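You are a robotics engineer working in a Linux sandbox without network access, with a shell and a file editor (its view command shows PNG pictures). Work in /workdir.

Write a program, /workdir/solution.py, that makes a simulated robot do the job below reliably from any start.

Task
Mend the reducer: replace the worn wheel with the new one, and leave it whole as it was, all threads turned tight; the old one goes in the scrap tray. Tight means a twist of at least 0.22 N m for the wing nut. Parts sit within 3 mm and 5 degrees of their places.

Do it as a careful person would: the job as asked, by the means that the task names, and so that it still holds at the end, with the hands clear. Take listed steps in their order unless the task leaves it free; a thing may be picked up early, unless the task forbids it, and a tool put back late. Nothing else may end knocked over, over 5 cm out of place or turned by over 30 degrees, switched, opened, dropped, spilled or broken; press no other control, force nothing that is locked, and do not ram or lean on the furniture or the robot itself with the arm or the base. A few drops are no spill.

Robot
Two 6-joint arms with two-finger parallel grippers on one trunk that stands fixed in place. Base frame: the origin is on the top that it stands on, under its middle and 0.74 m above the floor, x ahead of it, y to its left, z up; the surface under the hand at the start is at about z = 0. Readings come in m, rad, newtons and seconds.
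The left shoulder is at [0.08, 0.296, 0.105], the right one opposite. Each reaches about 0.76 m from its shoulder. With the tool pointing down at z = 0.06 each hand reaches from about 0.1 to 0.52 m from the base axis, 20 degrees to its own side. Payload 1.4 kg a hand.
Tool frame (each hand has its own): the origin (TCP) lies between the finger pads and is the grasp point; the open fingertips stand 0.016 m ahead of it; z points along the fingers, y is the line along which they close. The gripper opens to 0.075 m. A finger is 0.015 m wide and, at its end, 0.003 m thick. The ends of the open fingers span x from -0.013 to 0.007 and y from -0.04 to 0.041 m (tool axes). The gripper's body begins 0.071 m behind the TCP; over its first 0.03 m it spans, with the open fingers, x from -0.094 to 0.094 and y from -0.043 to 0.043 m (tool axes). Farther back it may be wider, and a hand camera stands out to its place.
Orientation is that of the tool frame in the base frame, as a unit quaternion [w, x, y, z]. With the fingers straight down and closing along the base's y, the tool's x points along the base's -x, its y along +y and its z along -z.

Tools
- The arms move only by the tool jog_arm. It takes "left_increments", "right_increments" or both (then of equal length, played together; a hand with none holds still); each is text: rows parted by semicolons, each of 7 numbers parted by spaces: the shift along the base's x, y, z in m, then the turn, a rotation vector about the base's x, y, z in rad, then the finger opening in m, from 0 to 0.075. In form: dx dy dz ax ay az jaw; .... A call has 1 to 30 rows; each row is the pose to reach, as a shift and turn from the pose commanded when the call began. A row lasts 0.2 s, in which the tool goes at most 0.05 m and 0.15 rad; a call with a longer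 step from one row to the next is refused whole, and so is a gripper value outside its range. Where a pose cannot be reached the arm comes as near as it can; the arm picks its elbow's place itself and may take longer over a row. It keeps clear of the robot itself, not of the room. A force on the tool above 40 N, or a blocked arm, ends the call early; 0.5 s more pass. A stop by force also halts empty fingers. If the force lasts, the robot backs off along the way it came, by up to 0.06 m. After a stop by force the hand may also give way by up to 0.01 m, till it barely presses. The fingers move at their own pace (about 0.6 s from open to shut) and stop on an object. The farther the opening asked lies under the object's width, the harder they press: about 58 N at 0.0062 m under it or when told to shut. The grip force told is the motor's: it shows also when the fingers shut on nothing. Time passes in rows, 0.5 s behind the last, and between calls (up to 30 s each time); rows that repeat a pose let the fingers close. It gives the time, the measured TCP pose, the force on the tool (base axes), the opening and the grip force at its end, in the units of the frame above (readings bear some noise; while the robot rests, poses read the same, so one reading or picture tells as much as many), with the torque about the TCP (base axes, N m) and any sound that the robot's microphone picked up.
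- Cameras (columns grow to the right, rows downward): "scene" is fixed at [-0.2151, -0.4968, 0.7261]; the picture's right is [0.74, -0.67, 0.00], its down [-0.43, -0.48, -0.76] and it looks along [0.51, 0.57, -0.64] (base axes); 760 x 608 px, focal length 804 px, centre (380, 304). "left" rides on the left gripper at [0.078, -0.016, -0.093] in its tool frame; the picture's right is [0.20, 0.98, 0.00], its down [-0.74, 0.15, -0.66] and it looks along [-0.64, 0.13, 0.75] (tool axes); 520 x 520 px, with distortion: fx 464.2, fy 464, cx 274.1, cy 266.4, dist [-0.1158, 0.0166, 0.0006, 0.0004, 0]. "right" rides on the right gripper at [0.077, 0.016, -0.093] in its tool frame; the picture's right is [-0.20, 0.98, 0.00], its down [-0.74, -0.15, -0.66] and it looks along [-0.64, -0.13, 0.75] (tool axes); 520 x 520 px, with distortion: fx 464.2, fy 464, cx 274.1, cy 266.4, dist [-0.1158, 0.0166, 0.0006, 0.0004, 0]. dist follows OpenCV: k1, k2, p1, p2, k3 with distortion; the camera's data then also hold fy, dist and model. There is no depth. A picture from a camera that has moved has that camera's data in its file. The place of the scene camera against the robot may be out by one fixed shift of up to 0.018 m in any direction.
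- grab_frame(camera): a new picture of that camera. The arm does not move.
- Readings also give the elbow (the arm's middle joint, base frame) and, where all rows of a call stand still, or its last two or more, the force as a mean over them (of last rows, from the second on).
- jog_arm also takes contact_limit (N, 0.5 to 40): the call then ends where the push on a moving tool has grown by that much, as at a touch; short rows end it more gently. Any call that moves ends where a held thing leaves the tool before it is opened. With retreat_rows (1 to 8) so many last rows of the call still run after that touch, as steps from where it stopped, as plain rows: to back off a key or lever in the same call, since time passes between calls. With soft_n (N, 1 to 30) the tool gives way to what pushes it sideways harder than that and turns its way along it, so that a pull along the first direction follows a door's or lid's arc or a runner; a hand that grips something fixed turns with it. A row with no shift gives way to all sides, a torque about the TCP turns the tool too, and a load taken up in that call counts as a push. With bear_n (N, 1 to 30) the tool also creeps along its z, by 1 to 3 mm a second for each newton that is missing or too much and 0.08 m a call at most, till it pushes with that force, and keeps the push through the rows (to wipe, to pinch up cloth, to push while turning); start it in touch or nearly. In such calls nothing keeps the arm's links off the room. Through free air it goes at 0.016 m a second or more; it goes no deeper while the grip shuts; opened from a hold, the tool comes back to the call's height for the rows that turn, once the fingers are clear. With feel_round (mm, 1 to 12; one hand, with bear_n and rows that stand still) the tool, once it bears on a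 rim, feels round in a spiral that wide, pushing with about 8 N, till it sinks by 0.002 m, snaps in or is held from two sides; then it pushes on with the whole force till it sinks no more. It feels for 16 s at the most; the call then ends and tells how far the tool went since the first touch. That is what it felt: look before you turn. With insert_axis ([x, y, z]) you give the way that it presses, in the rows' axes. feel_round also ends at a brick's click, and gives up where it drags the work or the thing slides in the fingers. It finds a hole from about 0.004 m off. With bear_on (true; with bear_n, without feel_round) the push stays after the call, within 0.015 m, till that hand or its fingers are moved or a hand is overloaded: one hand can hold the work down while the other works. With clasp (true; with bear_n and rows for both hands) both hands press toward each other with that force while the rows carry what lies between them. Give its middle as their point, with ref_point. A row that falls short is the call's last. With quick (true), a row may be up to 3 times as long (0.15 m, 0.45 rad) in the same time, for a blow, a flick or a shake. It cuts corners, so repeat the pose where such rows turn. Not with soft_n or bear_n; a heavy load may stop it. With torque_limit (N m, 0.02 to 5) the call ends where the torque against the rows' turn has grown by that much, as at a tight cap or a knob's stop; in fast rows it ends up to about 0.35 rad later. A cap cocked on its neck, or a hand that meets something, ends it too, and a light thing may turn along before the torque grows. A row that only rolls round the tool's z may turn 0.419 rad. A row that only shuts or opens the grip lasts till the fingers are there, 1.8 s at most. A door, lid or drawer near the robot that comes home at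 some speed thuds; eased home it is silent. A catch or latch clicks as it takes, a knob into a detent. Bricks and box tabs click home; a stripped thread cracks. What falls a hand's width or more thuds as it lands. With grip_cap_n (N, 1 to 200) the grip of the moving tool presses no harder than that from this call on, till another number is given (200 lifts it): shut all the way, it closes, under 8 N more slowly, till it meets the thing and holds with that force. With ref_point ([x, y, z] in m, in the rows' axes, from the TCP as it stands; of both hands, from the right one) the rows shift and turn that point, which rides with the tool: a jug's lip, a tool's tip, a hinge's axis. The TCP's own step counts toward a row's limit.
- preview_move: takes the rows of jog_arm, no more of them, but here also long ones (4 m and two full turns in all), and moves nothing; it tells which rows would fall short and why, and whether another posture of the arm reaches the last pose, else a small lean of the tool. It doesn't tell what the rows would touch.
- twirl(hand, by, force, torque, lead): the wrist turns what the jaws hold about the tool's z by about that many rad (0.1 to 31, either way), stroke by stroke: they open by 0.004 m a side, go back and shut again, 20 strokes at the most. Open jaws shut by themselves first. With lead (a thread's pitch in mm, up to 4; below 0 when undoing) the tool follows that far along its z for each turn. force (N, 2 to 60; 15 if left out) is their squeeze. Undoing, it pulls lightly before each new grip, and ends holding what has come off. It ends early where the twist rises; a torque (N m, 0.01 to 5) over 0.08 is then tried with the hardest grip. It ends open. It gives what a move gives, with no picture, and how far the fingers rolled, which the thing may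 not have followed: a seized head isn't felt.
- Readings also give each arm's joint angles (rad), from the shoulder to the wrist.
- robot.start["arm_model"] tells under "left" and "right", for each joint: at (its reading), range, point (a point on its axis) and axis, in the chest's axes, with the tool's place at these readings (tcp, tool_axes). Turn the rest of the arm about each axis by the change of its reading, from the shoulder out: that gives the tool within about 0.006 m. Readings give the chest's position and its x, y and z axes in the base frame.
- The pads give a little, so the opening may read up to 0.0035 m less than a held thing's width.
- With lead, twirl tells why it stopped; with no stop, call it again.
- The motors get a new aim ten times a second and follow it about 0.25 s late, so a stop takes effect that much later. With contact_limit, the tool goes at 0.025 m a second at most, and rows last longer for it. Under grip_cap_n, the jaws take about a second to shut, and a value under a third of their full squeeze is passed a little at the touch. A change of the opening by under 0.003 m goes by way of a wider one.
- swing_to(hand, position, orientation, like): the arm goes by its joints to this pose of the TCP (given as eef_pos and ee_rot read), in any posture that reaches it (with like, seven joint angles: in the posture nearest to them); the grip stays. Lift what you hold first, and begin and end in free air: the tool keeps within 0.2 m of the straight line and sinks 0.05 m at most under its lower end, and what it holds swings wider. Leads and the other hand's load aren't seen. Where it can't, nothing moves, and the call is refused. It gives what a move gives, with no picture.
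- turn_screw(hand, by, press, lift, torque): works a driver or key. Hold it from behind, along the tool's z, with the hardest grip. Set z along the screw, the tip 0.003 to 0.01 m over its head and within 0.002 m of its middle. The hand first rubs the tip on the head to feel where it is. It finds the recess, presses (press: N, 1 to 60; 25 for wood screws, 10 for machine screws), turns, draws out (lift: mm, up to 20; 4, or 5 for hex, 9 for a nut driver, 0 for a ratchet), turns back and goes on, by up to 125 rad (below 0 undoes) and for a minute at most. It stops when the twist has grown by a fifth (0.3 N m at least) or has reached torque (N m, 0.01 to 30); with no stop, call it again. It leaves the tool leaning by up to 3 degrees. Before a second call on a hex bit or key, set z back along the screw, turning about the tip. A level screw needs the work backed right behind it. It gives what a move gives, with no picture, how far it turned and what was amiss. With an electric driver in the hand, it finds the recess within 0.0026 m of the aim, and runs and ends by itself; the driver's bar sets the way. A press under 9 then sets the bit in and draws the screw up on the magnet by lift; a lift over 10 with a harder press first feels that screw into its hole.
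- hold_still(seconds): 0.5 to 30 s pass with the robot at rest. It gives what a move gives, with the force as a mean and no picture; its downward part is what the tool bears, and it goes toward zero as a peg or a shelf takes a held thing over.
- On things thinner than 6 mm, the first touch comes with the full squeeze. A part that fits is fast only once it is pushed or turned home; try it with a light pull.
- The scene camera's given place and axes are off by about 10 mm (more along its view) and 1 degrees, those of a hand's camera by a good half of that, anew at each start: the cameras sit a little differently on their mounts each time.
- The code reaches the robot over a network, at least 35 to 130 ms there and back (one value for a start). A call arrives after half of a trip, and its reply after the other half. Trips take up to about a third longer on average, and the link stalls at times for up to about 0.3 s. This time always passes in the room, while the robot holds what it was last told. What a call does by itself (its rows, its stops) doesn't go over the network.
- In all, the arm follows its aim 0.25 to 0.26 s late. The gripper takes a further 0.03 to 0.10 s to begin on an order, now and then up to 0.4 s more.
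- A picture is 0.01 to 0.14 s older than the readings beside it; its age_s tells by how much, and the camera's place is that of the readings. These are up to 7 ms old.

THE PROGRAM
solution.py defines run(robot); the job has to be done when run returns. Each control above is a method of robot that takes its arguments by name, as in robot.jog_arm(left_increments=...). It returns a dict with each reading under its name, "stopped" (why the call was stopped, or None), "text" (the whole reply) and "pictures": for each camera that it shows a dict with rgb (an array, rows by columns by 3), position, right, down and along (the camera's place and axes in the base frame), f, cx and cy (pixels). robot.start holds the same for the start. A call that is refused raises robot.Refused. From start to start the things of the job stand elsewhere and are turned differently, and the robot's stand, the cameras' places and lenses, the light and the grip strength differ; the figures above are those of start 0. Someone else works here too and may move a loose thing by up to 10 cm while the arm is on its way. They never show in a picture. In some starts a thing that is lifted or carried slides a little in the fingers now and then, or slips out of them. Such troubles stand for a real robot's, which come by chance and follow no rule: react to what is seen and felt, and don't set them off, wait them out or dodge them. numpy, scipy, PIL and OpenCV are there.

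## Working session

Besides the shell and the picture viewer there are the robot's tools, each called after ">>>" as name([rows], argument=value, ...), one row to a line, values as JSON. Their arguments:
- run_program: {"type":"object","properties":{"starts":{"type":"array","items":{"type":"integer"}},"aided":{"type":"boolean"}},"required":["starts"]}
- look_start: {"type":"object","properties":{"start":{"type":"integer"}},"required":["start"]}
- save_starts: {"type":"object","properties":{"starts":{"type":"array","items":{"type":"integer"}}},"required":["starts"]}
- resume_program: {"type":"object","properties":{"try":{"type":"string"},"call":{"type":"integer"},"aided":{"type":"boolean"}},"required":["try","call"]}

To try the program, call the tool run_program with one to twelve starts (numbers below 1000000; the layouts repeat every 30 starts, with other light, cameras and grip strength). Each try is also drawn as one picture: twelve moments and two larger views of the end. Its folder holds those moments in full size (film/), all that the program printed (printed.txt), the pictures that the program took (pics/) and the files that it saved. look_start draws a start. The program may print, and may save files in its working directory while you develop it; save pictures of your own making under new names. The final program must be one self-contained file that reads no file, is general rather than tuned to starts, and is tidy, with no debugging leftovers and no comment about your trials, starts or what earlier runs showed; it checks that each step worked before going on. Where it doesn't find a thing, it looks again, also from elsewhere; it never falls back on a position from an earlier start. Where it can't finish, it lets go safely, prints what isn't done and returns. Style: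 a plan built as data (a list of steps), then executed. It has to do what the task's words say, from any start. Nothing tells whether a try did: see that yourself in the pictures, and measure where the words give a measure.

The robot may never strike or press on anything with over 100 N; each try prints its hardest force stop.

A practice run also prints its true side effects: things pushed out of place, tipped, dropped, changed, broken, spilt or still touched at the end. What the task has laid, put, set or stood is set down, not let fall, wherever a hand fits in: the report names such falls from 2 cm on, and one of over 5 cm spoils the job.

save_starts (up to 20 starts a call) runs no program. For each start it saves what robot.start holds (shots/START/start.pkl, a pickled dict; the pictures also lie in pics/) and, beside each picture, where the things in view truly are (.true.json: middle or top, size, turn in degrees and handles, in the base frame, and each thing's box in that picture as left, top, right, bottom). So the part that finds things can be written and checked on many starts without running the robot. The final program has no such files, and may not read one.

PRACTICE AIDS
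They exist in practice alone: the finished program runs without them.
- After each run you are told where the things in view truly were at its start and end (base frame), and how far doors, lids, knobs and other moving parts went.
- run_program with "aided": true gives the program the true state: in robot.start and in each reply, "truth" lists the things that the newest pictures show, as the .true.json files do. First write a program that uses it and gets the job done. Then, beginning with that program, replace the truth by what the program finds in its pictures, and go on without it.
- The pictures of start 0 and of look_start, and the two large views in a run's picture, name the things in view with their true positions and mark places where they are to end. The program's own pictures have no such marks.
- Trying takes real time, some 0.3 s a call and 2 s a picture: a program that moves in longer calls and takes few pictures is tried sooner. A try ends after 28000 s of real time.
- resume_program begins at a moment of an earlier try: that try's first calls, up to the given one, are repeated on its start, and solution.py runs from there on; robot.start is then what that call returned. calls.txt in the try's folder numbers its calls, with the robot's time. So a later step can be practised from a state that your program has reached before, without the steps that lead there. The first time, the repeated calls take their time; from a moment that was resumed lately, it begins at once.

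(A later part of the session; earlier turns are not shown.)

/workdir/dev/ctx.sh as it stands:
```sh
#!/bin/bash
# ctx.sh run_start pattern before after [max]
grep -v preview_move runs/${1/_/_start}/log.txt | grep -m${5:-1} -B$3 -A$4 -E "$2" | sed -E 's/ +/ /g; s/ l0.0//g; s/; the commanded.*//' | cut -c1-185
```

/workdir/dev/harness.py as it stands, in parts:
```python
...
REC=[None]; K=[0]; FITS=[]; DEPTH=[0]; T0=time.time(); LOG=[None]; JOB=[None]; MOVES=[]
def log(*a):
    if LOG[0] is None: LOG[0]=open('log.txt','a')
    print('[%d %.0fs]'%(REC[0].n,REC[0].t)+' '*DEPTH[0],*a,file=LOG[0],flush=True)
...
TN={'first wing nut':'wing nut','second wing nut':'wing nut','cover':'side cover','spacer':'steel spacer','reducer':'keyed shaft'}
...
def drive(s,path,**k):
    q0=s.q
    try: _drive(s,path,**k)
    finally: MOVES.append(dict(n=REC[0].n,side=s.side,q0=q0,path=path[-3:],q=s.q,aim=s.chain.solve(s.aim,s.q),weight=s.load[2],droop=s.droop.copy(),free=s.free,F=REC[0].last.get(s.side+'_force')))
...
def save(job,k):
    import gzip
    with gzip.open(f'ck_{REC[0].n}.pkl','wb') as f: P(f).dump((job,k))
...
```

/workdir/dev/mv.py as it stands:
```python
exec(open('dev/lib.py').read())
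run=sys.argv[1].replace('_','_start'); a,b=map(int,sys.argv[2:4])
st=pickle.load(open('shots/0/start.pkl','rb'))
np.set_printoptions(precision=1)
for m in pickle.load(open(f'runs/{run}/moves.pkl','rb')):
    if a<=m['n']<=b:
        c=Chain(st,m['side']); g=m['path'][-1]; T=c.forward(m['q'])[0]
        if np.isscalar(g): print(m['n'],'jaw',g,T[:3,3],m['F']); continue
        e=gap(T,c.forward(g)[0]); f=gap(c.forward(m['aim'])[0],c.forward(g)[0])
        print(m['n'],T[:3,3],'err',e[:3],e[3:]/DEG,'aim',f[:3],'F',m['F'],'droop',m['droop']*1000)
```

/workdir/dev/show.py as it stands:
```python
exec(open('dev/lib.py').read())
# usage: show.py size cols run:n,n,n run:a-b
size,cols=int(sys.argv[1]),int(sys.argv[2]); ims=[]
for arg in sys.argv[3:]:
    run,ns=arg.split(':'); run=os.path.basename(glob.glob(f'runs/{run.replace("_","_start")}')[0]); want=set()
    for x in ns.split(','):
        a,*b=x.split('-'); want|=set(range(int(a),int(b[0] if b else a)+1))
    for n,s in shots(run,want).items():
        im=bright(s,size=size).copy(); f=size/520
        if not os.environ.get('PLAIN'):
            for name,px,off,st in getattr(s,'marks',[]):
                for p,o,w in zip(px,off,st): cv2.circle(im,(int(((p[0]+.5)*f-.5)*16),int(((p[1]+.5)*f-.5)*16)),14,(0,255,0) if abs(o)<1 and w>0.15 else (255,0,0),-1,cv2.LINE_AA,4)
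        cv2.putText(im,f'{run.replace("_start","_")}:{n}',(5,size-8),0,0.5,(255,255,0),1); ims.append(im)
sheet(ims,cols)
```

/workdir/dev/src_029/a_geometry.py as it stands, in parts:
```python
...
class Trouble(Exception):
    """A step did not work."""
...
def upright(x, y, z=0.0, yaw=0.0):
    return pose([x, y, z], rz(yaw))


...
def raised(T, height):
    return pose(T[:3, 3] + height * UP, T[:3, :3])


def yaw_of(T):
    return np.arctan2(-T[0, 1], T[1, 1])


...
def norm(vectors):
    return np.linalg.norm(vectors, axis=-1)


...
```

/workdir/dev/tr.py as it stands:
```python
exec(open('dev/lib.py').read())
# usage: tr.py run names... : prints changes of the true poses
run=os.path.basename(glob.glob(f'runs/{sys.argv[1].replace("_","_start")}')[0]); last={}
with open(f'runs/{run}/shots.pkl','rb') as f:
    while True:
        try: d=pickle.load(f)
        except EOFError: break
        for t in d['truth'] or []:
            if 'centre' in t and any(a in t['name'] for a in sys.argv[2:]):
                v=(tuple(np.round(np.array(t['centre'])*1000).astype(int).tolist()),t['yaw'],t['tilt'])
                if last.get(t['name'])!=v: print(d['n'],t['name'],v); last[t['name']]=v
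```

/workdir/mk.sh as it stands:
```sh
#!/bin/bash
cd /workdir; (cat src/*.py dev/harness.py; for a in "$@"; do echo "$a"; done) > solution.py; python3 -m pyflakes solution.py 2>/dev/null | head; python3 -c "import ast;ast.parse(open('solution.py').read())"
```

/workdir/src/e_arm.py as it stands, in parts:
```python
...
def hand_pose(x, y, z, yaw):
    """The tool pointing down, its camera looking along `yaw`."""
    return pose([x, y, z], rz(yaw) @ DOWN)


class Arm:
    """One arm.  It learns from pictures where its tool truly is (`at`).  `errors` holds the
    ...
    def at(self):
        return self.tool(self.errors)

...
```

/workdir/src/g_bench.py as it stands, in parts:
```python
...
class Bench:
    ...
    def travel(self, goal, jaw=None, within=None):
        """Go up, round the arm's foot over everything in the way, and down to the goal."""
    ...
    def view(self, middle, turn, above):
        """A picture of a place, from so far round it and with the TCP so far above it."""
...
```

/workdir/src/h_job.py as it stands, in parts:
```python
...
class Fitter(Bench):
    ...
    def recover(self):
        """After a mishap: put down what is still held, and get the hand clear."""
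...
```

```bash
cd /workdir && for s in 142 144; do dev/ctx.sh 030_$s '===== 7' 0 70 1 | grep -vE "on_peg|sight|vacant" | head -42 | cut -c1-170; python3 dev/tr.py 030_$s cover; done
```

```text
[162 293s] ===== 7 take off the cover
[163 297s] travel left hand [210.3 69.2 117.5] y-56.9 l0.5 w 74.8 calls 1
[167 297s] next_leg cost 0.1 grip 315 goal [292. 272. 0.] y40.0 None cover [221.7 49.4 47.8] y0.1
[168 301s] travel left hand [242.7 277.4 100.1] y-6.8 l0.4 w 74.8 calls 1
[169 301s] take cover 5.50 ...
[170 305s] travel left hand [222.5 49.5 106.9] y-44.8 l0.5 w 55.9 calls 1
[175 310s] grasp left hand [222. 49.1 74.3] y-44.9 l0.2 w 37.4 calls 6 cover [221.8 49.2 47.8] y-0.0
[176 311s] feed True to 55.8 calls 1 cover [221.8 49.1 54.6] y-0.1 l0.2
[177 312s] feed True to 65.1 calls 1 cover [221.6 49.9 63.6] y-0.0 l0.4
[178 313s] feed True to 74.4 calls 1 cover [221.6 49.2 73.5] y-0.0 l0.4
[179 315s] feed True to 83.7 calls 1 cover [221.3 49.6 82.5] y0.1 l0.2
[180 316s] feed True to 93.0 calls 1 cover [221.9 50.1 92.4] y-0.0 l0.2
[181 316s] check_hold sc 0.84/0.84/0.84/0.84/0.84/0.84 n225 local [ 0.3 -0. 26.2] rot [0.2 0.2] cover [221.8 50.2 92.6] y0.3 l0.2 TRUE [220 51 92] y-90.0 l0
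[181 316s] take cover [221.8 50.2 92.6] y0.3 l0.2
[181 316s] set_down cover [292. 272. 0.] y40.0 ...
[182 319s] ! jog_arm: stopped in row 11 (left hand): the held thing left the tool
[182 319s] !!!! TROUBLE the left arm was stopped: stopped in row 11 (left hand): the held thing left the tool
[182 319s] recover ...
[184 321s] travel left hand [292. 184.2 114.3] y-20.7 l0.4 w 38.4 calls 1
[184 321s] recover 
[184 321s] find cover ...
[185 323s] travel left hand [255.6 201.3 94.1] y-26.2 l0.1 w 75.0 calls 1
[186 323s] recognise False sc 0.28/0.26/0.30 n182 cover [264. 120. 0.] y24.4 TRUE [256 134 -3] y-91.0 l41
[187 326s] travel left hand [225.6 124.1 93.9] y-7.2 l0.3 w 75.0 calls 1
[188 326s] recognise False sc 0.07/0.11/0.23 n189 cover [280. 128. 0.] y24.4 TRUE [256 134 -3] y-91.0 l41
[189 328s] travel left hand [268. 163.4 94.4] y-72.4 l0.6 w 75.0 calls 1
[190 328s] recognise False sc 0.22/0.24/0.23 n210 cover [304. 48. 0.] y24.4 TRUE [256 134 -3] y-91.0 l41
[191 331s] travel left hand [272.7 68.8 95.7] y-34.9 l0.3 w 75.0 calls 1
[192 331s] recognise False sc 0.01/0.02/0.01 n209 cover [296. 96. 0.] y24.4 TRUE [256 134 -3] y-91.0 l41
[194 334s] travel left hand [240.7 171.9 94.9] y-35.1 l0.1 w 75.0 calls 1
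[195 334s] recognise False sc 0.21/0.19/0.22 n210 cover [248. 112. 0.] y24.4 TRUE [256 134 -3] y-91.0 l41
[196 336s] travel left hand [212. 118.9 94.6] y-10.6 l0.5 w 75.0 calls 1
[197 336s] recognise False sc 0.27/0.11/0.12 n183 cover [280. 120. 0.] y24.4 TRUE [256 134 -3] y-91.0 l41
[198 339s] travel left hand [269.3 154.9 96.4] y-73.8 l0.4 w 75.0 calls 1
[199 339s] recognise False sc 0.24/0.22/0.24 n213 cover [264. 112. 0.] y24.4 TRUE [256 134 -3] y-91.0 l41
[200 341s] travel left hand [231. 131.6 96.3] y-31.5 l0.3 w 75.0 calls 1
[201 341s] recognise False sc 0.20/0.20/0.20 n183 cover [264. 112. 0.] y24.4 TRUE [256 134 -3] y-91.0 l41
[202 344s] travel left hand [339.7 100.4 97.8] y-35.2 l0.2 w 75.0 calls 1
[203 344s] recognise False sc 0.17/0.15/0.22 n253 cover [344. 88. 0.] y24.4 TRUE [256 134 -3] y-91.0 l41
[204 346s] travel left hand [307.5 90. 95.1] y-2.4 l0.3 w 75.0 calls 1
[205 346s] recognise False sc 0.18/0.20/0.20 n167 cover [312. 144. 0.] y24.4 TRUE [256 134 -3] y-91.0 l41
[206 348s] travel left hand [297.4 178.5 96.8] y-66.1 l0.4 w 75.0 calls 1
3 side cover ((220, 50, 61), -90.0, 0)
181 side cover ((220, 51, 106), -90.0, 0)
186 side cover ((256, 134, 41), -91.0, 41)
[167 286s] ===== 7 take off the cover
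[168 290s] travel left hand [208.6 165.9 118.2] y-42.2 l0.4 w 74.9 calls 1
[172 290s] next_leg cost 0.0 grip 315 goal [268. 404. 0.] y60.0 None cover [223.2 151.3 47.8] y0.2
[173 294s] travel left hand [223.8 383.9 99.3] y27.7 l0.6 w 74.9 calls 1
[174 294s] take cover 5.50 ...
[175 298s] travel left hand [224.1 151.7 104.7] y-44.8 l0.6 w 55.9 calls 1
[181 302s] grasp left hand [222.7 152. 75.1] y-44.8 l0.3 w 37.2 calls 7 cover [223.4 151.5 47.8] y0.2
[182 304s] feed True to 55.8 calls 1 cover [223.5 151.9 55.5] y0.2 l0.4
[183 305s] feed True to 65.1 calls 1 cover [222.4 152. 67.1] y0.2 l0.2
[184 306s] ! jog_arm: stopped in row 2 (left hand): the held thing left the tool
[184 306s] !!!! TROUBLE the left arm was stopped: stopped in row 2 (left hand): the held thing left the tool
[184 306s] recover ...
[186 308s] travel left hand [220.7 153.9 110.4] y-44.8 l0.4 w 38.4 calls 1
[186 308s] recover 
[187 310s] travel left hand [209.6 166.4 119.9] y-42.3 l0.3 w 74.9 calls 1
[191 310s] next_leg cost 0.0 grip 315 goal [268. 404. 0.] y60.0 None cover [223.6 151.7 48. ] y-0.0
[192 314s] travel left hand [223.4 382.4 100.2] y27.2 l0.6 w 74.9 calls 1
[193 314s] take cover 5.50 ...
[194 318s] travel left hand [224.1 150.5 106. ] y-45.1 l0.8 w 55.9 calls 1
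[199 322s] grasp left hand [223.6 152.2 73.9] y-45.3 l0.4 w 37.2 calls 6 cover [223.6 151.5 48. ] y-0.1
[200 323s] feed True to 56.0 calls 1 cover [223.1 152.2 55.8] y0.0 l0.5
[201 324s] feed True to 65.2 calls 1 cover [223.1 151.5 64.8] y-0.1 l0.1
[202 325s] feed True to 74.5 calls 1 cover [224.1 151.3 74.2] y-0.1 l0.1
[203 327s] feed True to 83.7 calls 1 cover [223.6 151.9 82.4] y-0.0 l0.1
[204 328s] feed True to 93.0 calls 1 cover [224. 151.2 92.4] y-0.1 l0.1
[205 328s] check_hold sc 0.78/0.78/0.68/0.78/0.68/0.78 n237 local [-0.7 0.1 25.9] rot [0.2 0.1] cover [224. 151.3 92.5] y0.1 l0.1 TRUE [221 149 92] y-90.0 l0
[205 328s] take cover [224. 151.3 92.5] y0.1 l0.1
[205 328s] set_down cover [268. 404. 0.] y60.0 ...
[206 330s] ! jog_arm: stopped in row 10 (left hand): the held thing left the tool
[206 330s] !!!! TROUBLE the left arm was stopped: stopped in row 10 (left hand): the held thing left the tool
[206 330s] recover ...
[208 333s] travel left hand [289.4 288.4 123.2] y-11.1 l0.2 w 38.4 calls 1
[208 333s] recover 
[208 333s] find cover ...
[209 335s] travel left hand [249.5 291.5 95.7] y-2.7 l0.2 w 74.9 calls 1
[210 335s] recognise False sc 0.24/0.22/0.24 n176 cover [272. 232. 0.] y34.4 TRUE [269 207 -6] y-70.0 l43
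[211 337s] travel left hand [235.1 222. 95.6] y16.7 l0.4 w 74.9 calls 1
[212 337s] recognise False sc 0.24/0.25/0.23 n202 cover [288. 216. 0.] y34.4 TRUE [268 210 -1] y-63.0 l38
[213 340s] travel left hand [267.2 247. 94.4] y-54.6 l0.2 w 74.9 calls 1
[214 340s] recognise False sc 0.32/0.31/0.32 n183 cover [272. 200. 0.] y34.4 TRUE [269 212 -6] y-69.0 l41
[215 342s] travel left hand [236.5 206.4 94.7] y-14.1 l0.2 w 74.9 calls 1
[216 342s] recognise False sc 0.25/0.23/0.25 n179 cover [288. 200. 0.] y34.4 TRUE [270 213 -6] y-64.0 l40
3 side cover ((220, 150, 61), -90.0, 0)
205 side cover ((221, 149, 106), -90.0, 0)
210 side cover ((269, 207, 54), -70.0, 43)
212 side cover ((268, 210, 54), -63.0, 38)
214 side cover ((269, 212, 52), -69.0, 41)
216 side cover ((270, 213, 51), -64.0, 40)
239 side cover ((272, 215, 51), -63.0, 40)
243 side cover ((256, 241, 37), -90.0, 34)
```

```bash
cd /workdir && python3 dev/mv.py 030_153 74 98 | cut -c1-130; echo; dev/ctx.sh 029_93 '===== 4' 0 25 1 | grep -E "grasp|slide"; python3 dev/mv.py 029_93 70 82 | cut -c1-130; PLAIN=1 python3 dev/show.py 420 3 030_142:186,188,197 030_144:210,212,243
```

```text
74 jaw 30.700000000000003 [159.2 135.9  77.7] [-0.1, 0.5, -0.3]
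75 [165.6 136.3  78.1] err [-3.6  3.2  0.6] [0.8 0.9 0.4] aim [ 50.  -33.2  15.9] F [-10.3, 5.5, -8.5] droop [-0.5  0.6 -1.4  0.8 
76 [160.3 135.9  77.8] err [-2.2 -1.2  0.2] [-0.1  0.8 -0.1] aim [-0.   1.1 -0.6] F [3.2, -1.7, 1.9] droop [-0.5  0.6 -1.4  0.8  2
77 jaw 56 [160.7 136.2  77.7] [-0.2, -0.7, 0.0]
78 [160.9 136.5 105.2] err [-0.2 -0.2 -0.5] [ 0.1 -0.  -0.2] aim [ 1.7 -0.1  4.2] F [0.0, 0.5, -1.5] droop [-0.5  0.4 -1.6  1.   2
79 [151.3 155.7 121.9] err [ 2.  -0.   0.3] [ 0.1 -0.2 -0.2] aim [-1.6  3.8 -0.3] F [2.4, -0.8, 1.5] droop [-0.1 -0.8 -0.5  1.   2
83 [153.  139.2 109.9] err [-1.8 -0.3  0.8] [ 0.1  0.1 -0.1] aim [-1.7  0.1 -1. ] F [0.8, -0.2, 1.4] droop [-0.9 -0.8  0.2  0.   2
84 [155.5 139.2 108. ] err [-0.2 -0.1 -1. ] [-0.   0.1 -0.5] aim [ 1.5  1.2 -1.7] F [-0.4, -1.7, 0.3] droop [-0.8 -0.8  0.1  0.   
86 [156.  139.2  89.6] err [-0.   0.4  0.3] [0.3 0.1 0.2] aim [ 1.   2.  -3.2] F [0.5, 0.4, 1.1] droop [-0.8 -1.9  1.  -1.   1.9 -
88 [154.2 137.8  77.7] err [-1.  -1.   0.6] [-0.  -0.   0.1] aim [ 0.1  1.6 -3.4] F [0.1, 0.8, 1.8] droop [-2.1 -2.1  1.8 -1.3  1.
89 [154.7 139.3  76.6] err [-0.3  0.7 -0.4] [ 0.2  0.1 -0.2] aim [ 1.6  2.5 -3.3] F [0.4, -1.2, 1.5] droop [-2.  -2.1  1.9 -1.3  1
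90 [156.  138.1  76.5] err [ 0.7 -0.6 -0.5] [-0.1 -0.2  0.1] aim [ 2.5  0.3 -1.1] F [-1.4, -0.9, 0.3] droop [-2.  -2.1  1.9 -1.2  
91 [155.7 138.3  76.6] err [ 0.4 -0.4 -0.4] [-0.1 -0.2 -0.1] aim [0.7 1.4 0.6] F [0.5, -1.6, 0.5] droop [-2.  -2.1  1.9 -1.2  1.9 
92 jaw 30.700000000000003 [154.9 138.7  76.6] [-0.3, -1.7, 1.4]
93 [163.2 140.6  78.2] err [-2.1  5.   1.7] [ 0.8  0.7 -1.2] aim [ 47.9 -35.2  26.1] F [-10.7, 6.7, -3.7] droop [-2.  -2.1  1.9 -1
94 [156.8 140.   77.1] err [-3.2 -1.4  0.5] [-0.4  1.  -1.1] aim [ 0.3  1.3 -0.7] F [2.4, -3.4, 2.5] droop [-2.  -2.1  1.9 -1.2  1
95 jaw 56 [157.3 139.8  76.9] [0.6, -0.9, 0.7]
96 [158.2 140.5 104.8] err [ 0.5  0.1 -0.1] [-0.1 -0.   0. ] aim [ 1.6 -0.2  4.1] F [-1.3, -0.1, -2.0] droop [-1.6 -1.8  1.6 -0.9 
97 [151.9 158.2 122.4] err [0.2 0.7 0.8] [ 0.  -0.4  0.1] aim [2.3 1.1 3.5] F [-0.1, -0.2, -1.8] droop [-1.7 -1.6  1.6 -0.9  1.6 -

[64 83s] slide_reducer ...
[74 93s] grasp left hand [157. 155. 74.8] y-43.5 l0.2 w 37.2 calls 6 cover [157. 154.9 47.9] y1.3
[84 112s] slide_reducer 
71 [159.  136.9  90.8] err [-0.4  0.4  0.5] [ 0.2  0.  -0. ] aim [-0.6  0.6 -3.3] F [-0.3, -0.6, 2.4] droop [-0.8  1.6 -3.7  1.9  
73 [159.2 136.2  78.4] err [ 0.2 -0.   0.1] [0.1 0.1 0.1] aim [-0.8  0.6 -3.5] F [-0.2, 0.0, 3.0] droop [-0.8  1.3 -3.3  1.5  1.1 
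74 jaw 30.700000000000003 [159.1 136.4  78.6] [-1.4, 0.4, -0.1]
75 [165.1 135.9  78.9] err [-3.2  4.   0.5] [0.8 0.9 0.4] aim [ 49.2 -41.3  17.5] F [-13.3, 8.4, -7.8] droop [-0.8  1.3 -3.3  1.5 
76 [167.9 135.5  79.3] err [-9.5  8.5  1. ] [1.5 2.4 0.3] aim [ 51.8 -40.4  18. ] F [-12.9, 9.1, -6.4] droop [-0.8  1.3 -3.3  1.5 
77 [186.7 124.8  78.2] err [ 0.5  3.  -0. ] [0.5 0.3 0.1] aim [ 52.9 -39.8  18.4] F [-8.7, 6.2, -5.5] droop [-0.8  1.3 -3.3  1.5  
78 [187.4 124.5  77.6] err [-6.4  8.  -0.4] [1.4 1.1 0. ] aim [ 51.2 -41.4  18.9] F [-11.5, 8.1, -6.7] droop [-0.8  1.3 -3.3  1.5 
79 [193.6 120.6  77.8] err [-6.4  8.7 -0.2] [1.6 1.3 0. ] aim [ 52.5 -40.4  19.2] F [-13.5, 8.7, -7.3] droop [-0.8  1.3 -3.3  1.5 
80 [189.6 121.1  78.6] err [-1.3 -0.8  0.5] [-0.2  0.5 -0.2] aim [0.3 0.9 0. ] F [0.7, -3.9, 2.2] droop [-0.8  1.3 -3.3  1.5  1.1 
81 jaw 56 [189.3 121.1  78.6] [0.4, 0.1, 0.8]
82 [190.7 121.3 107.9] err [ 1.  -0.2  1.3] [-0.  -0.1  0.2] aim [ 1.9 -0.4  4.8] F [1.1, -2.0, 0.6] droop [-0.6  1.2 -2.   0.7  1
```

View /workdir/pics/a.png

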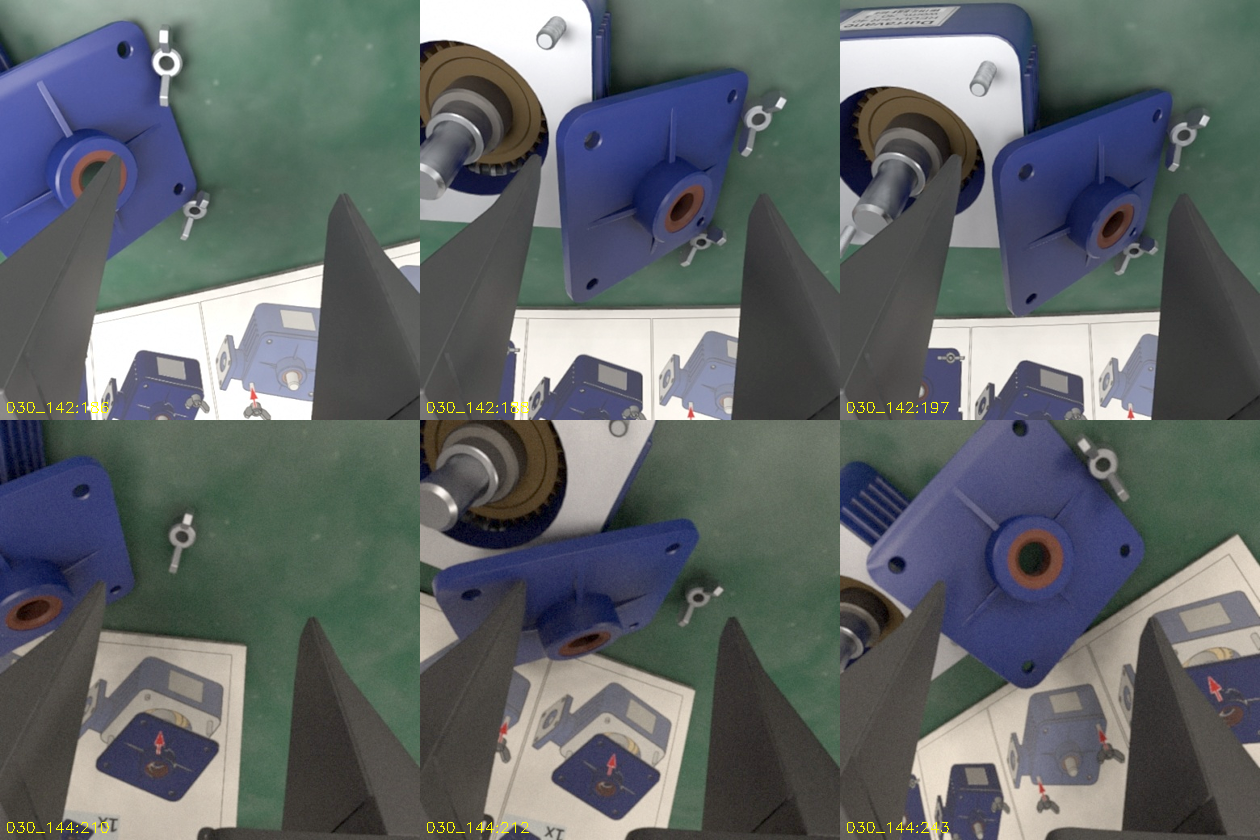

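```bash
cd /workdir && sed -i 's/    try: _drive(s,path,\*\*k)/    try: return _drive(s,path,**k)/' dev/harness.py && for f in $(grep -l "left the tool" runs/*/log.txt); do r=$(echo $f | sed -E 's/runs.([0-9]+)_start([0-9]+).*/\1_\2/'); echo "== $r"; grep -v preview $f | grep -E "grasp|check_hold|left the tool$|recognise|on_peg|set_down.*\.\.\.|slide_on.*\.\.\.|feed" | grep -B3 -A1 "left the tool" | sed -E 's/ +/ /g; s/sc [0-9./]+ n[0-9]+//; s/local .* rot \[[^]]*\]//' | cut -c1-150; done; ls runs | grep -cE '^0(22|23|24|29|30)'
```

```text
== 023_53
== 029_102
== 029_96
== 030_142
== 030_144
51
```

```bash
cd /workdir && dev/ctx.sh 030_155 'no arm can' 14 50 1 | grep -vE "sight" | cut -c1-170; grep -n "next_leg.*spacer" runs/030_start155/log.txt | cut -c1-160; python3 dev/tr.py 030_155 spacer; grep "preview" runs/030_start155/log.txt | awk -F'[][ ]' '$2>280 && $2<330' | cut -c1-260; dev/ctx.sh 030_143 'TROUBLE' 6 12 1
```

```text
[300 457s] feed True to 33.4 calls 1 new wheel [220.4 -48.1 32.9] y-179.9 l0.1
[301 458s] feed True to 26.9 calls 1 new wheel [220.6 -48.2 26.2] y179.7 l0.1
[302 459s] feed True to 20.5 calls 1 new wheel [221.3 -48.6 20.1] y-180.0 l0.1
[303 460s] feed True to 14.0 calls 1 new wheel [221. -47.9 18. ] y-179.9 l0.2
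[305 463s] let_go new wheel [221. -47.9 18. ] y-179.9
[306 463s] on_peg True sc 0.72/0.72/0.48 n170 new wheel [220.8 -48.2 18.1] y-179.9 TRUE [220 -50 18] y180.0 l0
[306 463s] slide_on new wheel [220.8 -48.2 18.1] y-179.9
[306 463s] ===== 11 fit the spacer
[306 463s] find spacer ...
[307 466s] travel right hand [ 161.9 -163.1 73.3] y53.2 l0.2 w 74.9 calls 1
[308 466s] recognise True sc 0.89/0.89 n83 spacer [ 174.9 -146. -0.2] y-100.3 TRUE [174 -147 0] y170.0 l0
[308 466s] find True spacer [ 174.9 -146. -0.2] y-100.3
[309 466s] next_leg spacer [ 174.9 -146. -0.2] y-100.3
[309 466s] !!!! TROUBLE no arm can move the spacer
[309 466s] recover ...
[311 469s] travel right hand [ 162.3 -162.6 116.9] y53.1 l0.6 w 74.9 calls 1
[311 469s] recover 
[311 469s] find spacer ...
[312 471s] travel right hand [ 160.4 -165.7 73.1] y53.3 l0.1 w 74.9 calls 1
[313 471s] recognise True sc 0.90/0.90 n84 spacer [ 175.5 -145.6 -0.4] y-100.3 TRUE [174 -147 0] y170.0 l0
[313 471s] find True spacer [ 175.5 -145.6 -0.4] y-100.3
[314 471s] next_leg spacer [ 175.5 -145.6 -0.4] y-100.3
[314 471s] !!!! TROUBLE no arm can move the spacer
[314 471s] recover ...
[316 474s] travel right hand [ 160.7 -165.7 115.4] y53.3 l0.2 w 74.9 calls 1
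[316 474s] recover 
[316 474s] find spacer ...
[317 476s] travel right hand [ 161.7 -163.6 73.3] y53.3 l0.2 w 74.9 calls 1
[318 476s] recognise True sc 0.90/0.90 n84 spacer [ 175. -145.3 -0.2] y-100.3 TRUE [174 -147 0] y170.0 l0
[318 476s] find True spacer [ 175. -145.3 -0.2] y-100.3
[320 476s] next_leg cost 7.2 grip 70 goal [220.8 -48.2 50. ] y0.0 reducer spacer [ 175. -145.3 -0.2] y-100.3
[320 476s] take spacer 1.22 ...
[321 479s] travel right hand [ 173.9 -145.4 42.9] y-30.2 l0.1 w 46.0 calls 1
[322 479s] follow True sc 0.86 n83 spacer [ 175.2 -145.3 0.1] y-100.3 TRUE [174 -147 0] y170.0 l0
[324 480s] follow True sc 0.83 n83 spacer [ 175.3 -145.2 0.1] y-100.3 TRUE [174 -147 0] y170.0 l0
[327 484s] grasp right hand [ 174.9 -145.5 17.4] y-30.3 l0.2 w 20.7 calls 7 spacer [ 175.3 -145.2 0.1] y-100.3
[329 485s] check_hold sc 0.84/0.75/0.84/0.74/0.78/0.81 n61 local [-0.1 0. 17.3] rot [ 0.4 -0.1] spacer [ 175.7 -145. 12.7] y-100.3 l0.6 TRUE [175 -146 13] y170.0 l1
[329 485s] take spacer [ 175.7 -145. 12.7] y-100.3 l0.6
[329 485s] slide_on spacer [220.8 -48.2 50. ] y0.0 ...
[330 490s] travel right hand [221.9 -48.3 124.3] y69.9 w 20.7 calls 1
[331 490s] check_hold sc 0.89/0.89/0.85/0.86/0.89/0.59 n60 local [-0. 0. 17.3] rot [ 0.3 -0.1] spacer [221.8 -48.3 107. ] y-0.2 l0.3 TRUE [220 -50 107] y-90.0 l0
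[333 491s] check_hold sc 0.82/0.82/0.79/0.74/0.79/0.72 n62 local [ 0. 0. 17.3] rot [ 0.3 -0.1] spacer [221. -48.2 94. ] y0.1 l0.2 TRUE [220 -50 94] y-90.0 l0
[337 495s] feed True to 85.0 calls 1 spacer [221.3 -48.4 85.8] y0.1
[338 496s] feed True to 78.5 calls 1 spacer [221.3 -48.2 78.6] y0.1 l0.2
[339 497s] feed True to 72.0 calls 1 spacer [220.9 -47.8 72.9] y0.2
[340 498s] feed True to 65.5 calls 1 spacer [220.9 -48.2 65.7] y-0.0 l0.2
[341 499s] feed True to 59.0 calls 1 spacer [221.5 -48.6 58.3] y-0.0
[342 500s] feed True to 52.5 calls 1 spacer [220.5 -48.6 52.3] y0.1 l0.1
[343 501s] feed True to 46.0 calls 1 spacer [221.2 -48.3 49.8] y0.1
[345 504s] let_go spacer [221.2 -48.3 49.8] y0.1
[346 504s] on_peg True sc 0.71/0.72/0.38 n60 spacer [221.1 -48.4 50.1] y0.1 TRUE [220 -50 50] y-90.0 l0
[346 504s] slide_on spacer [221.1 -48.4 50.1] y0.1
[346 504s] ===== 12 fit the cover
[346 504s] find cover ...
[347 510s] travel right hand [ 218.2 -411.7 96.3] y-34.9 l0.4 w 74.9 calls 1
[348 510s] recognise True sc 0.88/0.88/0.88 n250 cover [ 250.7 -432.7 1.5] y-80.4 TRUE [249 -432 0] y-170.0 l0
[348 510s] find True cover [ 250.7 -432.7 1.5] y-80.4
[350 510s] next_leg cost 0.0 grip 45 goal [221.1 -48.4 48. ] y0.0 reducer cover [ 250.7 -432.7 1.5] y-80.4
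[350 510s] take cover 0.79 ...
[351 513s] travel right hand [ 250.5 -433.7 54. ] y-35.6 l0.3 w 63.6 calls 1
[352 513s] follow True sc 0.87 n227 cover [ 251.9 -432.2 1.1] y-80.0 TRUE [249 -432 0] y-170.0 l0
167:[199 333s] next_leg cost 7.5 grip 60 goal [ 176. -144.    0.] y-100.0 l0.0 None spacer [221.1 -48.5  49.9] y0.0 l0.0
280:[309 466s] next_leg  spacer [ 174.9 -146.    -0.2] y-100.3 l0.0
289:[314 471s] next_leg  spacer [ 175.5 -145.6   -0.4] y-100.3 l0.0
298:[320 476s] next_leg cost 7.2 grip 70 goal [220.8 -48.2  50. ] y0.0 l0.0 reducer spacer [ 175.  -145.3   -0.2] y-100.3 l0.0
196 steel spacer ((220, -50, 56), -90.0, 0)
214 steel spacer ((220, -49, 99), -90.0, 0)
216 steel spacer ((172, -146, 16), 170.0, 0)
220 steel spacer ((174, -147, 6), 170.0, 0)
329 steel spacer ((175, -146, 20), 170.0, 1)
331 steel spacer ((220, -50, 113), -90.0, 0)
333 steel spacer ((220, -50, 100), -90.0, 0)
346 steel spacer ((220, -50, 56), -90.0, 0)
[332 495s] recognise True sc 0.90/0.90 n83 spacer [365.4 49.4 0.4] y20.1 TRUE [367 31 0] y-71.0 l0
[332 495s] find True spacer [365.4 49.4 0.4] y20.1
[334 495s] next_leg cost 0.0 grip 300 goal [223. 54.2 50. ] y0.3 reducer spacer [365.4 49.4 0.4] y20.1
[334 495s] take spacer 5.24 ...
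[335 498s] travel left hand [366.2 48.8 45.5] y-40.0 l0.5 w 45.9 calls 1
[336 498s] follow False sc 0.08 n83 spacer [365.4 49.4 0.4] y20.1 TRUE [382 -11 0] y-70.0 l0
[336 498s] !!!! TROUBLE the spacer is not where it was
[336 498s] recover ...
[338 500s] travel left hand [365.5 50.3 112.1] y-40.0 l1.4 w 54.0 calls 1
[338 500s] recover 
[338 500s] find spacer ...
[339 503s] travel left hand [328.3 80.2 73.6] y-39.4 l0.1 w 75.0 calls 1
[340 503s] recognise True sc 0.90/0.90 n83 spacer [385.3 -6.8 0.2] y20.1 TRUE [382 -11 0] y-70.0 l0
[341 504s] travel left hand [305. 52.9 75.3] y-27.0 l0.5 w 75.0 calls 1
[342 504s] recognise True sc 0.88/0.88 n84 spacer [385.2 -5.9 0.5] y20.1 TRUE [382 -11 0] y-70.0 l0
[342 504s] find True spacer [385.2 -5.9 0.5] y20.1
[344 504s] next_leg cost 0.7 grip 260 goal [223. 54.2 50. ] y0.3 reducer spacer [385.2 -5.9 0.5] y20.1
[344 504s] take spacer 4.54 ...
[346 508s] travel left hand [385.2 -6.2 44.8] y-80.1 l0.1 w 45.9 calls 2
```

```bash
cd /workdir && for f in $(grep -l "left the tool" runs/*/log.txt); do r=$(echo $f | sed -E 's/runs.([0-9]+)_start([0-9]+).*/\1_\2/'); echo "== $r"; grep -v preview $f | grep -E "grasp|check_hold|jog_arm.*left the tool|recognise.*(wheel|cover)|on_peg|set_down.*\.\.\.|slide_on.*\.\.\." | grep -B2 -A1 "left the tool" | sed -E 's/ +/ /g; s/sc [0-9./]+ n[0-9]+//; s/local .* rot \[[^]]*\]//; s/: the held.*//' | cut -c1-150; done; grep -l "left the tool" runs/*/printed.txt; cat runs/030_start142/calls.txt | sed -n 181,183p | cut -c1-1500
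```

```text
== 023_53
[247 373s] on_peg True  worn wheel [223.4 54.7 18.4] y0.8 l0.0 TRUE [220 50 18] y-180.0 l0
[255 380s] grasp left hand [223.2 55.2 51.8] y-59.5 l0.4 w 29.5 calls 6 worn wheel [223. 54.5 18.4] y0.6 l0.0
[259 386s] ! jog_arm: stopped in row 3 (left hand)
[263 390s] on_peg True  worn wheel [223.2 54.6 17.9] y2.8 l0.0 TRUE [220 50 18] y-178.0 l0
== 029_102
[297 444s] check_hold   new wheel [241.9 -29.4 10.4] y-101.2 l0.6 TRUE [259 -18 8] y-101.0 l1
[297 444s] slide_on new wheel [205.5 139.6 18. ] y179.6 l0.0 ...
[298 446s] ! jog_arm: stopped in row 12 (left hand)
[302 451s] recognise True  new wheel [243. 0.4 -0.3] y-116.6 l0.0 TRUE [259 12 0] y-116.0 l0
== 029_96
[269 406s] check_hold   worn wheel [110.1 -29.2 8.7] y-30.5 l0.1 TRUE [117 -25 8] y150.0 l0
[269 406s] set_down worn wheel [ 211.9 -259.9 2.2] y-92.5 l0.0 ...
[270 408s] ! jog_arm: stopped in row 7 (right hand)
[276 417s] recognise True  worn wheel [111.6 -28.1 -1.6] y-43.1 l0.0 TRUE [117 -26 0] y149.0 l0
--
[312 452s] check_hold   new wheel [ 85.7 -123.3 9.7] y174.2 l0.2 TRUE [92 -119 9] y174.0 l0
[312 452s] set_down new wheel [112. -32. 0.] y170.0 l0.0 ...
[313 454s] ! jog_arm: stopped in row 9 (right hand)
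[318 466s] recognise True  new wheel [ 86.8 -123.9 0.7] y174.5 l0.0 TRUE [92 -118 0] y174.0 l0
== 030_142
[181 316s] check_hold   cover [221.8 50.2 92.6] y0.3 l0.2 TRUE [220 51 92] y-90.0 l0
[181 316s] set_down cover [292. 272. 0.] y40.0 l0.0 ...
[182 319s] ! jog_arm: stopped in row 11 (left hand)
[186 323s] recognise False  cover [264. 120. 0.] y24.4 l0.0 TRUE [256 134 -3] y-91.0 l41
== 030_144
[169 290s] on_peg True  cover [223.2 151.3 47.8] y0.2 l0.0 TRUE [220 150 48] y-90.0 l0
[181 302s] grasp left hand [222.7 152. 75.1] y-44.8 l0.3 w 37.2 calls 7 cover [223.4 151.5 47.8] y0.2 l0.0
[184 306s] ! jog_arm: stopped in row 2 (left hand)
[188 310s] on_peg True  cover [223.6 151.7 48. ] y-0.0 l0.0 TRUE [220 150 48] y-90.0 l0
--
[205 328s] check_hold   cover [224. 151.3 92.5] y0.1 l0.1 TRUE [221 149 92] y-90.0 l0
[205 328s] set_down cover [268. 404. 0.] y60.0 l0.0 ...
[206 330s] ! jog_arm: stopped in row 10 (left hand)
[210 335s] recognise False  cover [272. 232. 0.] y34.4 l0.0 TRUE [269 207 -6] y-70.0 l43
runs/011_start15/printed.txt
runs/023_start53/printed.txt
runs/029_start102/printed.txt
runs/029_start96/printed.txt
runs/030_start142/printed.txt
runs/030_start144/printed.txt
181 315.8 s grab_frame
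182 318.6 s jog_arm
183 319.9 s jog_arm
```

```bash
cd /workdir && cat > dev/drop.py <<'E'
DROP={}
_send=Arm.send
def send(s,aims,**k):
    job=JOB[0]; part=job and job.held
    if part and part.name in DROP:
        d,c=DROP[part.name],job.reducer.at[:2,3]; off=s.at[:2,3]-s.read[:2,3]
        ds=[norm(s.at[:2,3]-c)]+[norm(a[:2,3]+off-c) for a,_ in aims]
        i=next((i for i in range(len(aims)) if (ds[i]-d)*(ds[i+1]-d)<=0),None)
        if i is not None:
            del DROP[part.name]; log('DROP',part.name,d,'row',i,'%.0f %.0f'%(ds[i],ds[i+1]))
            _send(s,aims[:i]+[(a,part.width+14) for a,_ in aims[i:i+2]],**k)
            raise Trouble('test drop')
    return _send(s,aims,**k)
Arm.send=send
def true_of(th):
    return next((t for t in REC[0].truth or [] if t['name']==TN.get(th.name,th.name) and 'centre' in t),None)
E
cat > /tmp/x.py <<'E'
_main=main
def main(robot):
    _main(robot); job=JOB[0]; rng=np.random.default_rng(int(abs(robot.start['left_eef_pos'][0]*1e4+robot.start['right_eef_pos'][1]*1e7)))
    for k,(part,act,d) in enumerate([(job.worn,job.lay_aside,rng.uniform(8,80)),(job.new,job.fit,rng.uniform(10,100)),(job.cover,job.fit,rng.uniform(10,120))]):
        DROP[part.name]=d
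        for _ in range(3):
            try: act(part)
            except Trouble: job.recover()
            if part.name not in DROP: break
        save(job,9)
        job.travel(hand_pose(*job.arm.at[:2,3],150,yaw_of(job.arm.at)),75)
        job.view(raised(job.reducer.at,50),0,100); t=true_of(part)
        if not t: robot.grab_frame(camera='scene'); t=true_of(part)
        if t:
            c=np.array(t['centre'])*1000; print(part.name,'d %.0f'%d,'rel',c-job.reducer.at[:3,3],'tilt',t['tilt'],'call',robot.n)
            for turn in(0,0.8,-0.8): job.view(upright(*c[:2],50),turn,85)
E
./mk.sh "UNTIL=9" "$(cat dev/drop.py /tmp/x.py)"
```

```text
(no output)
```

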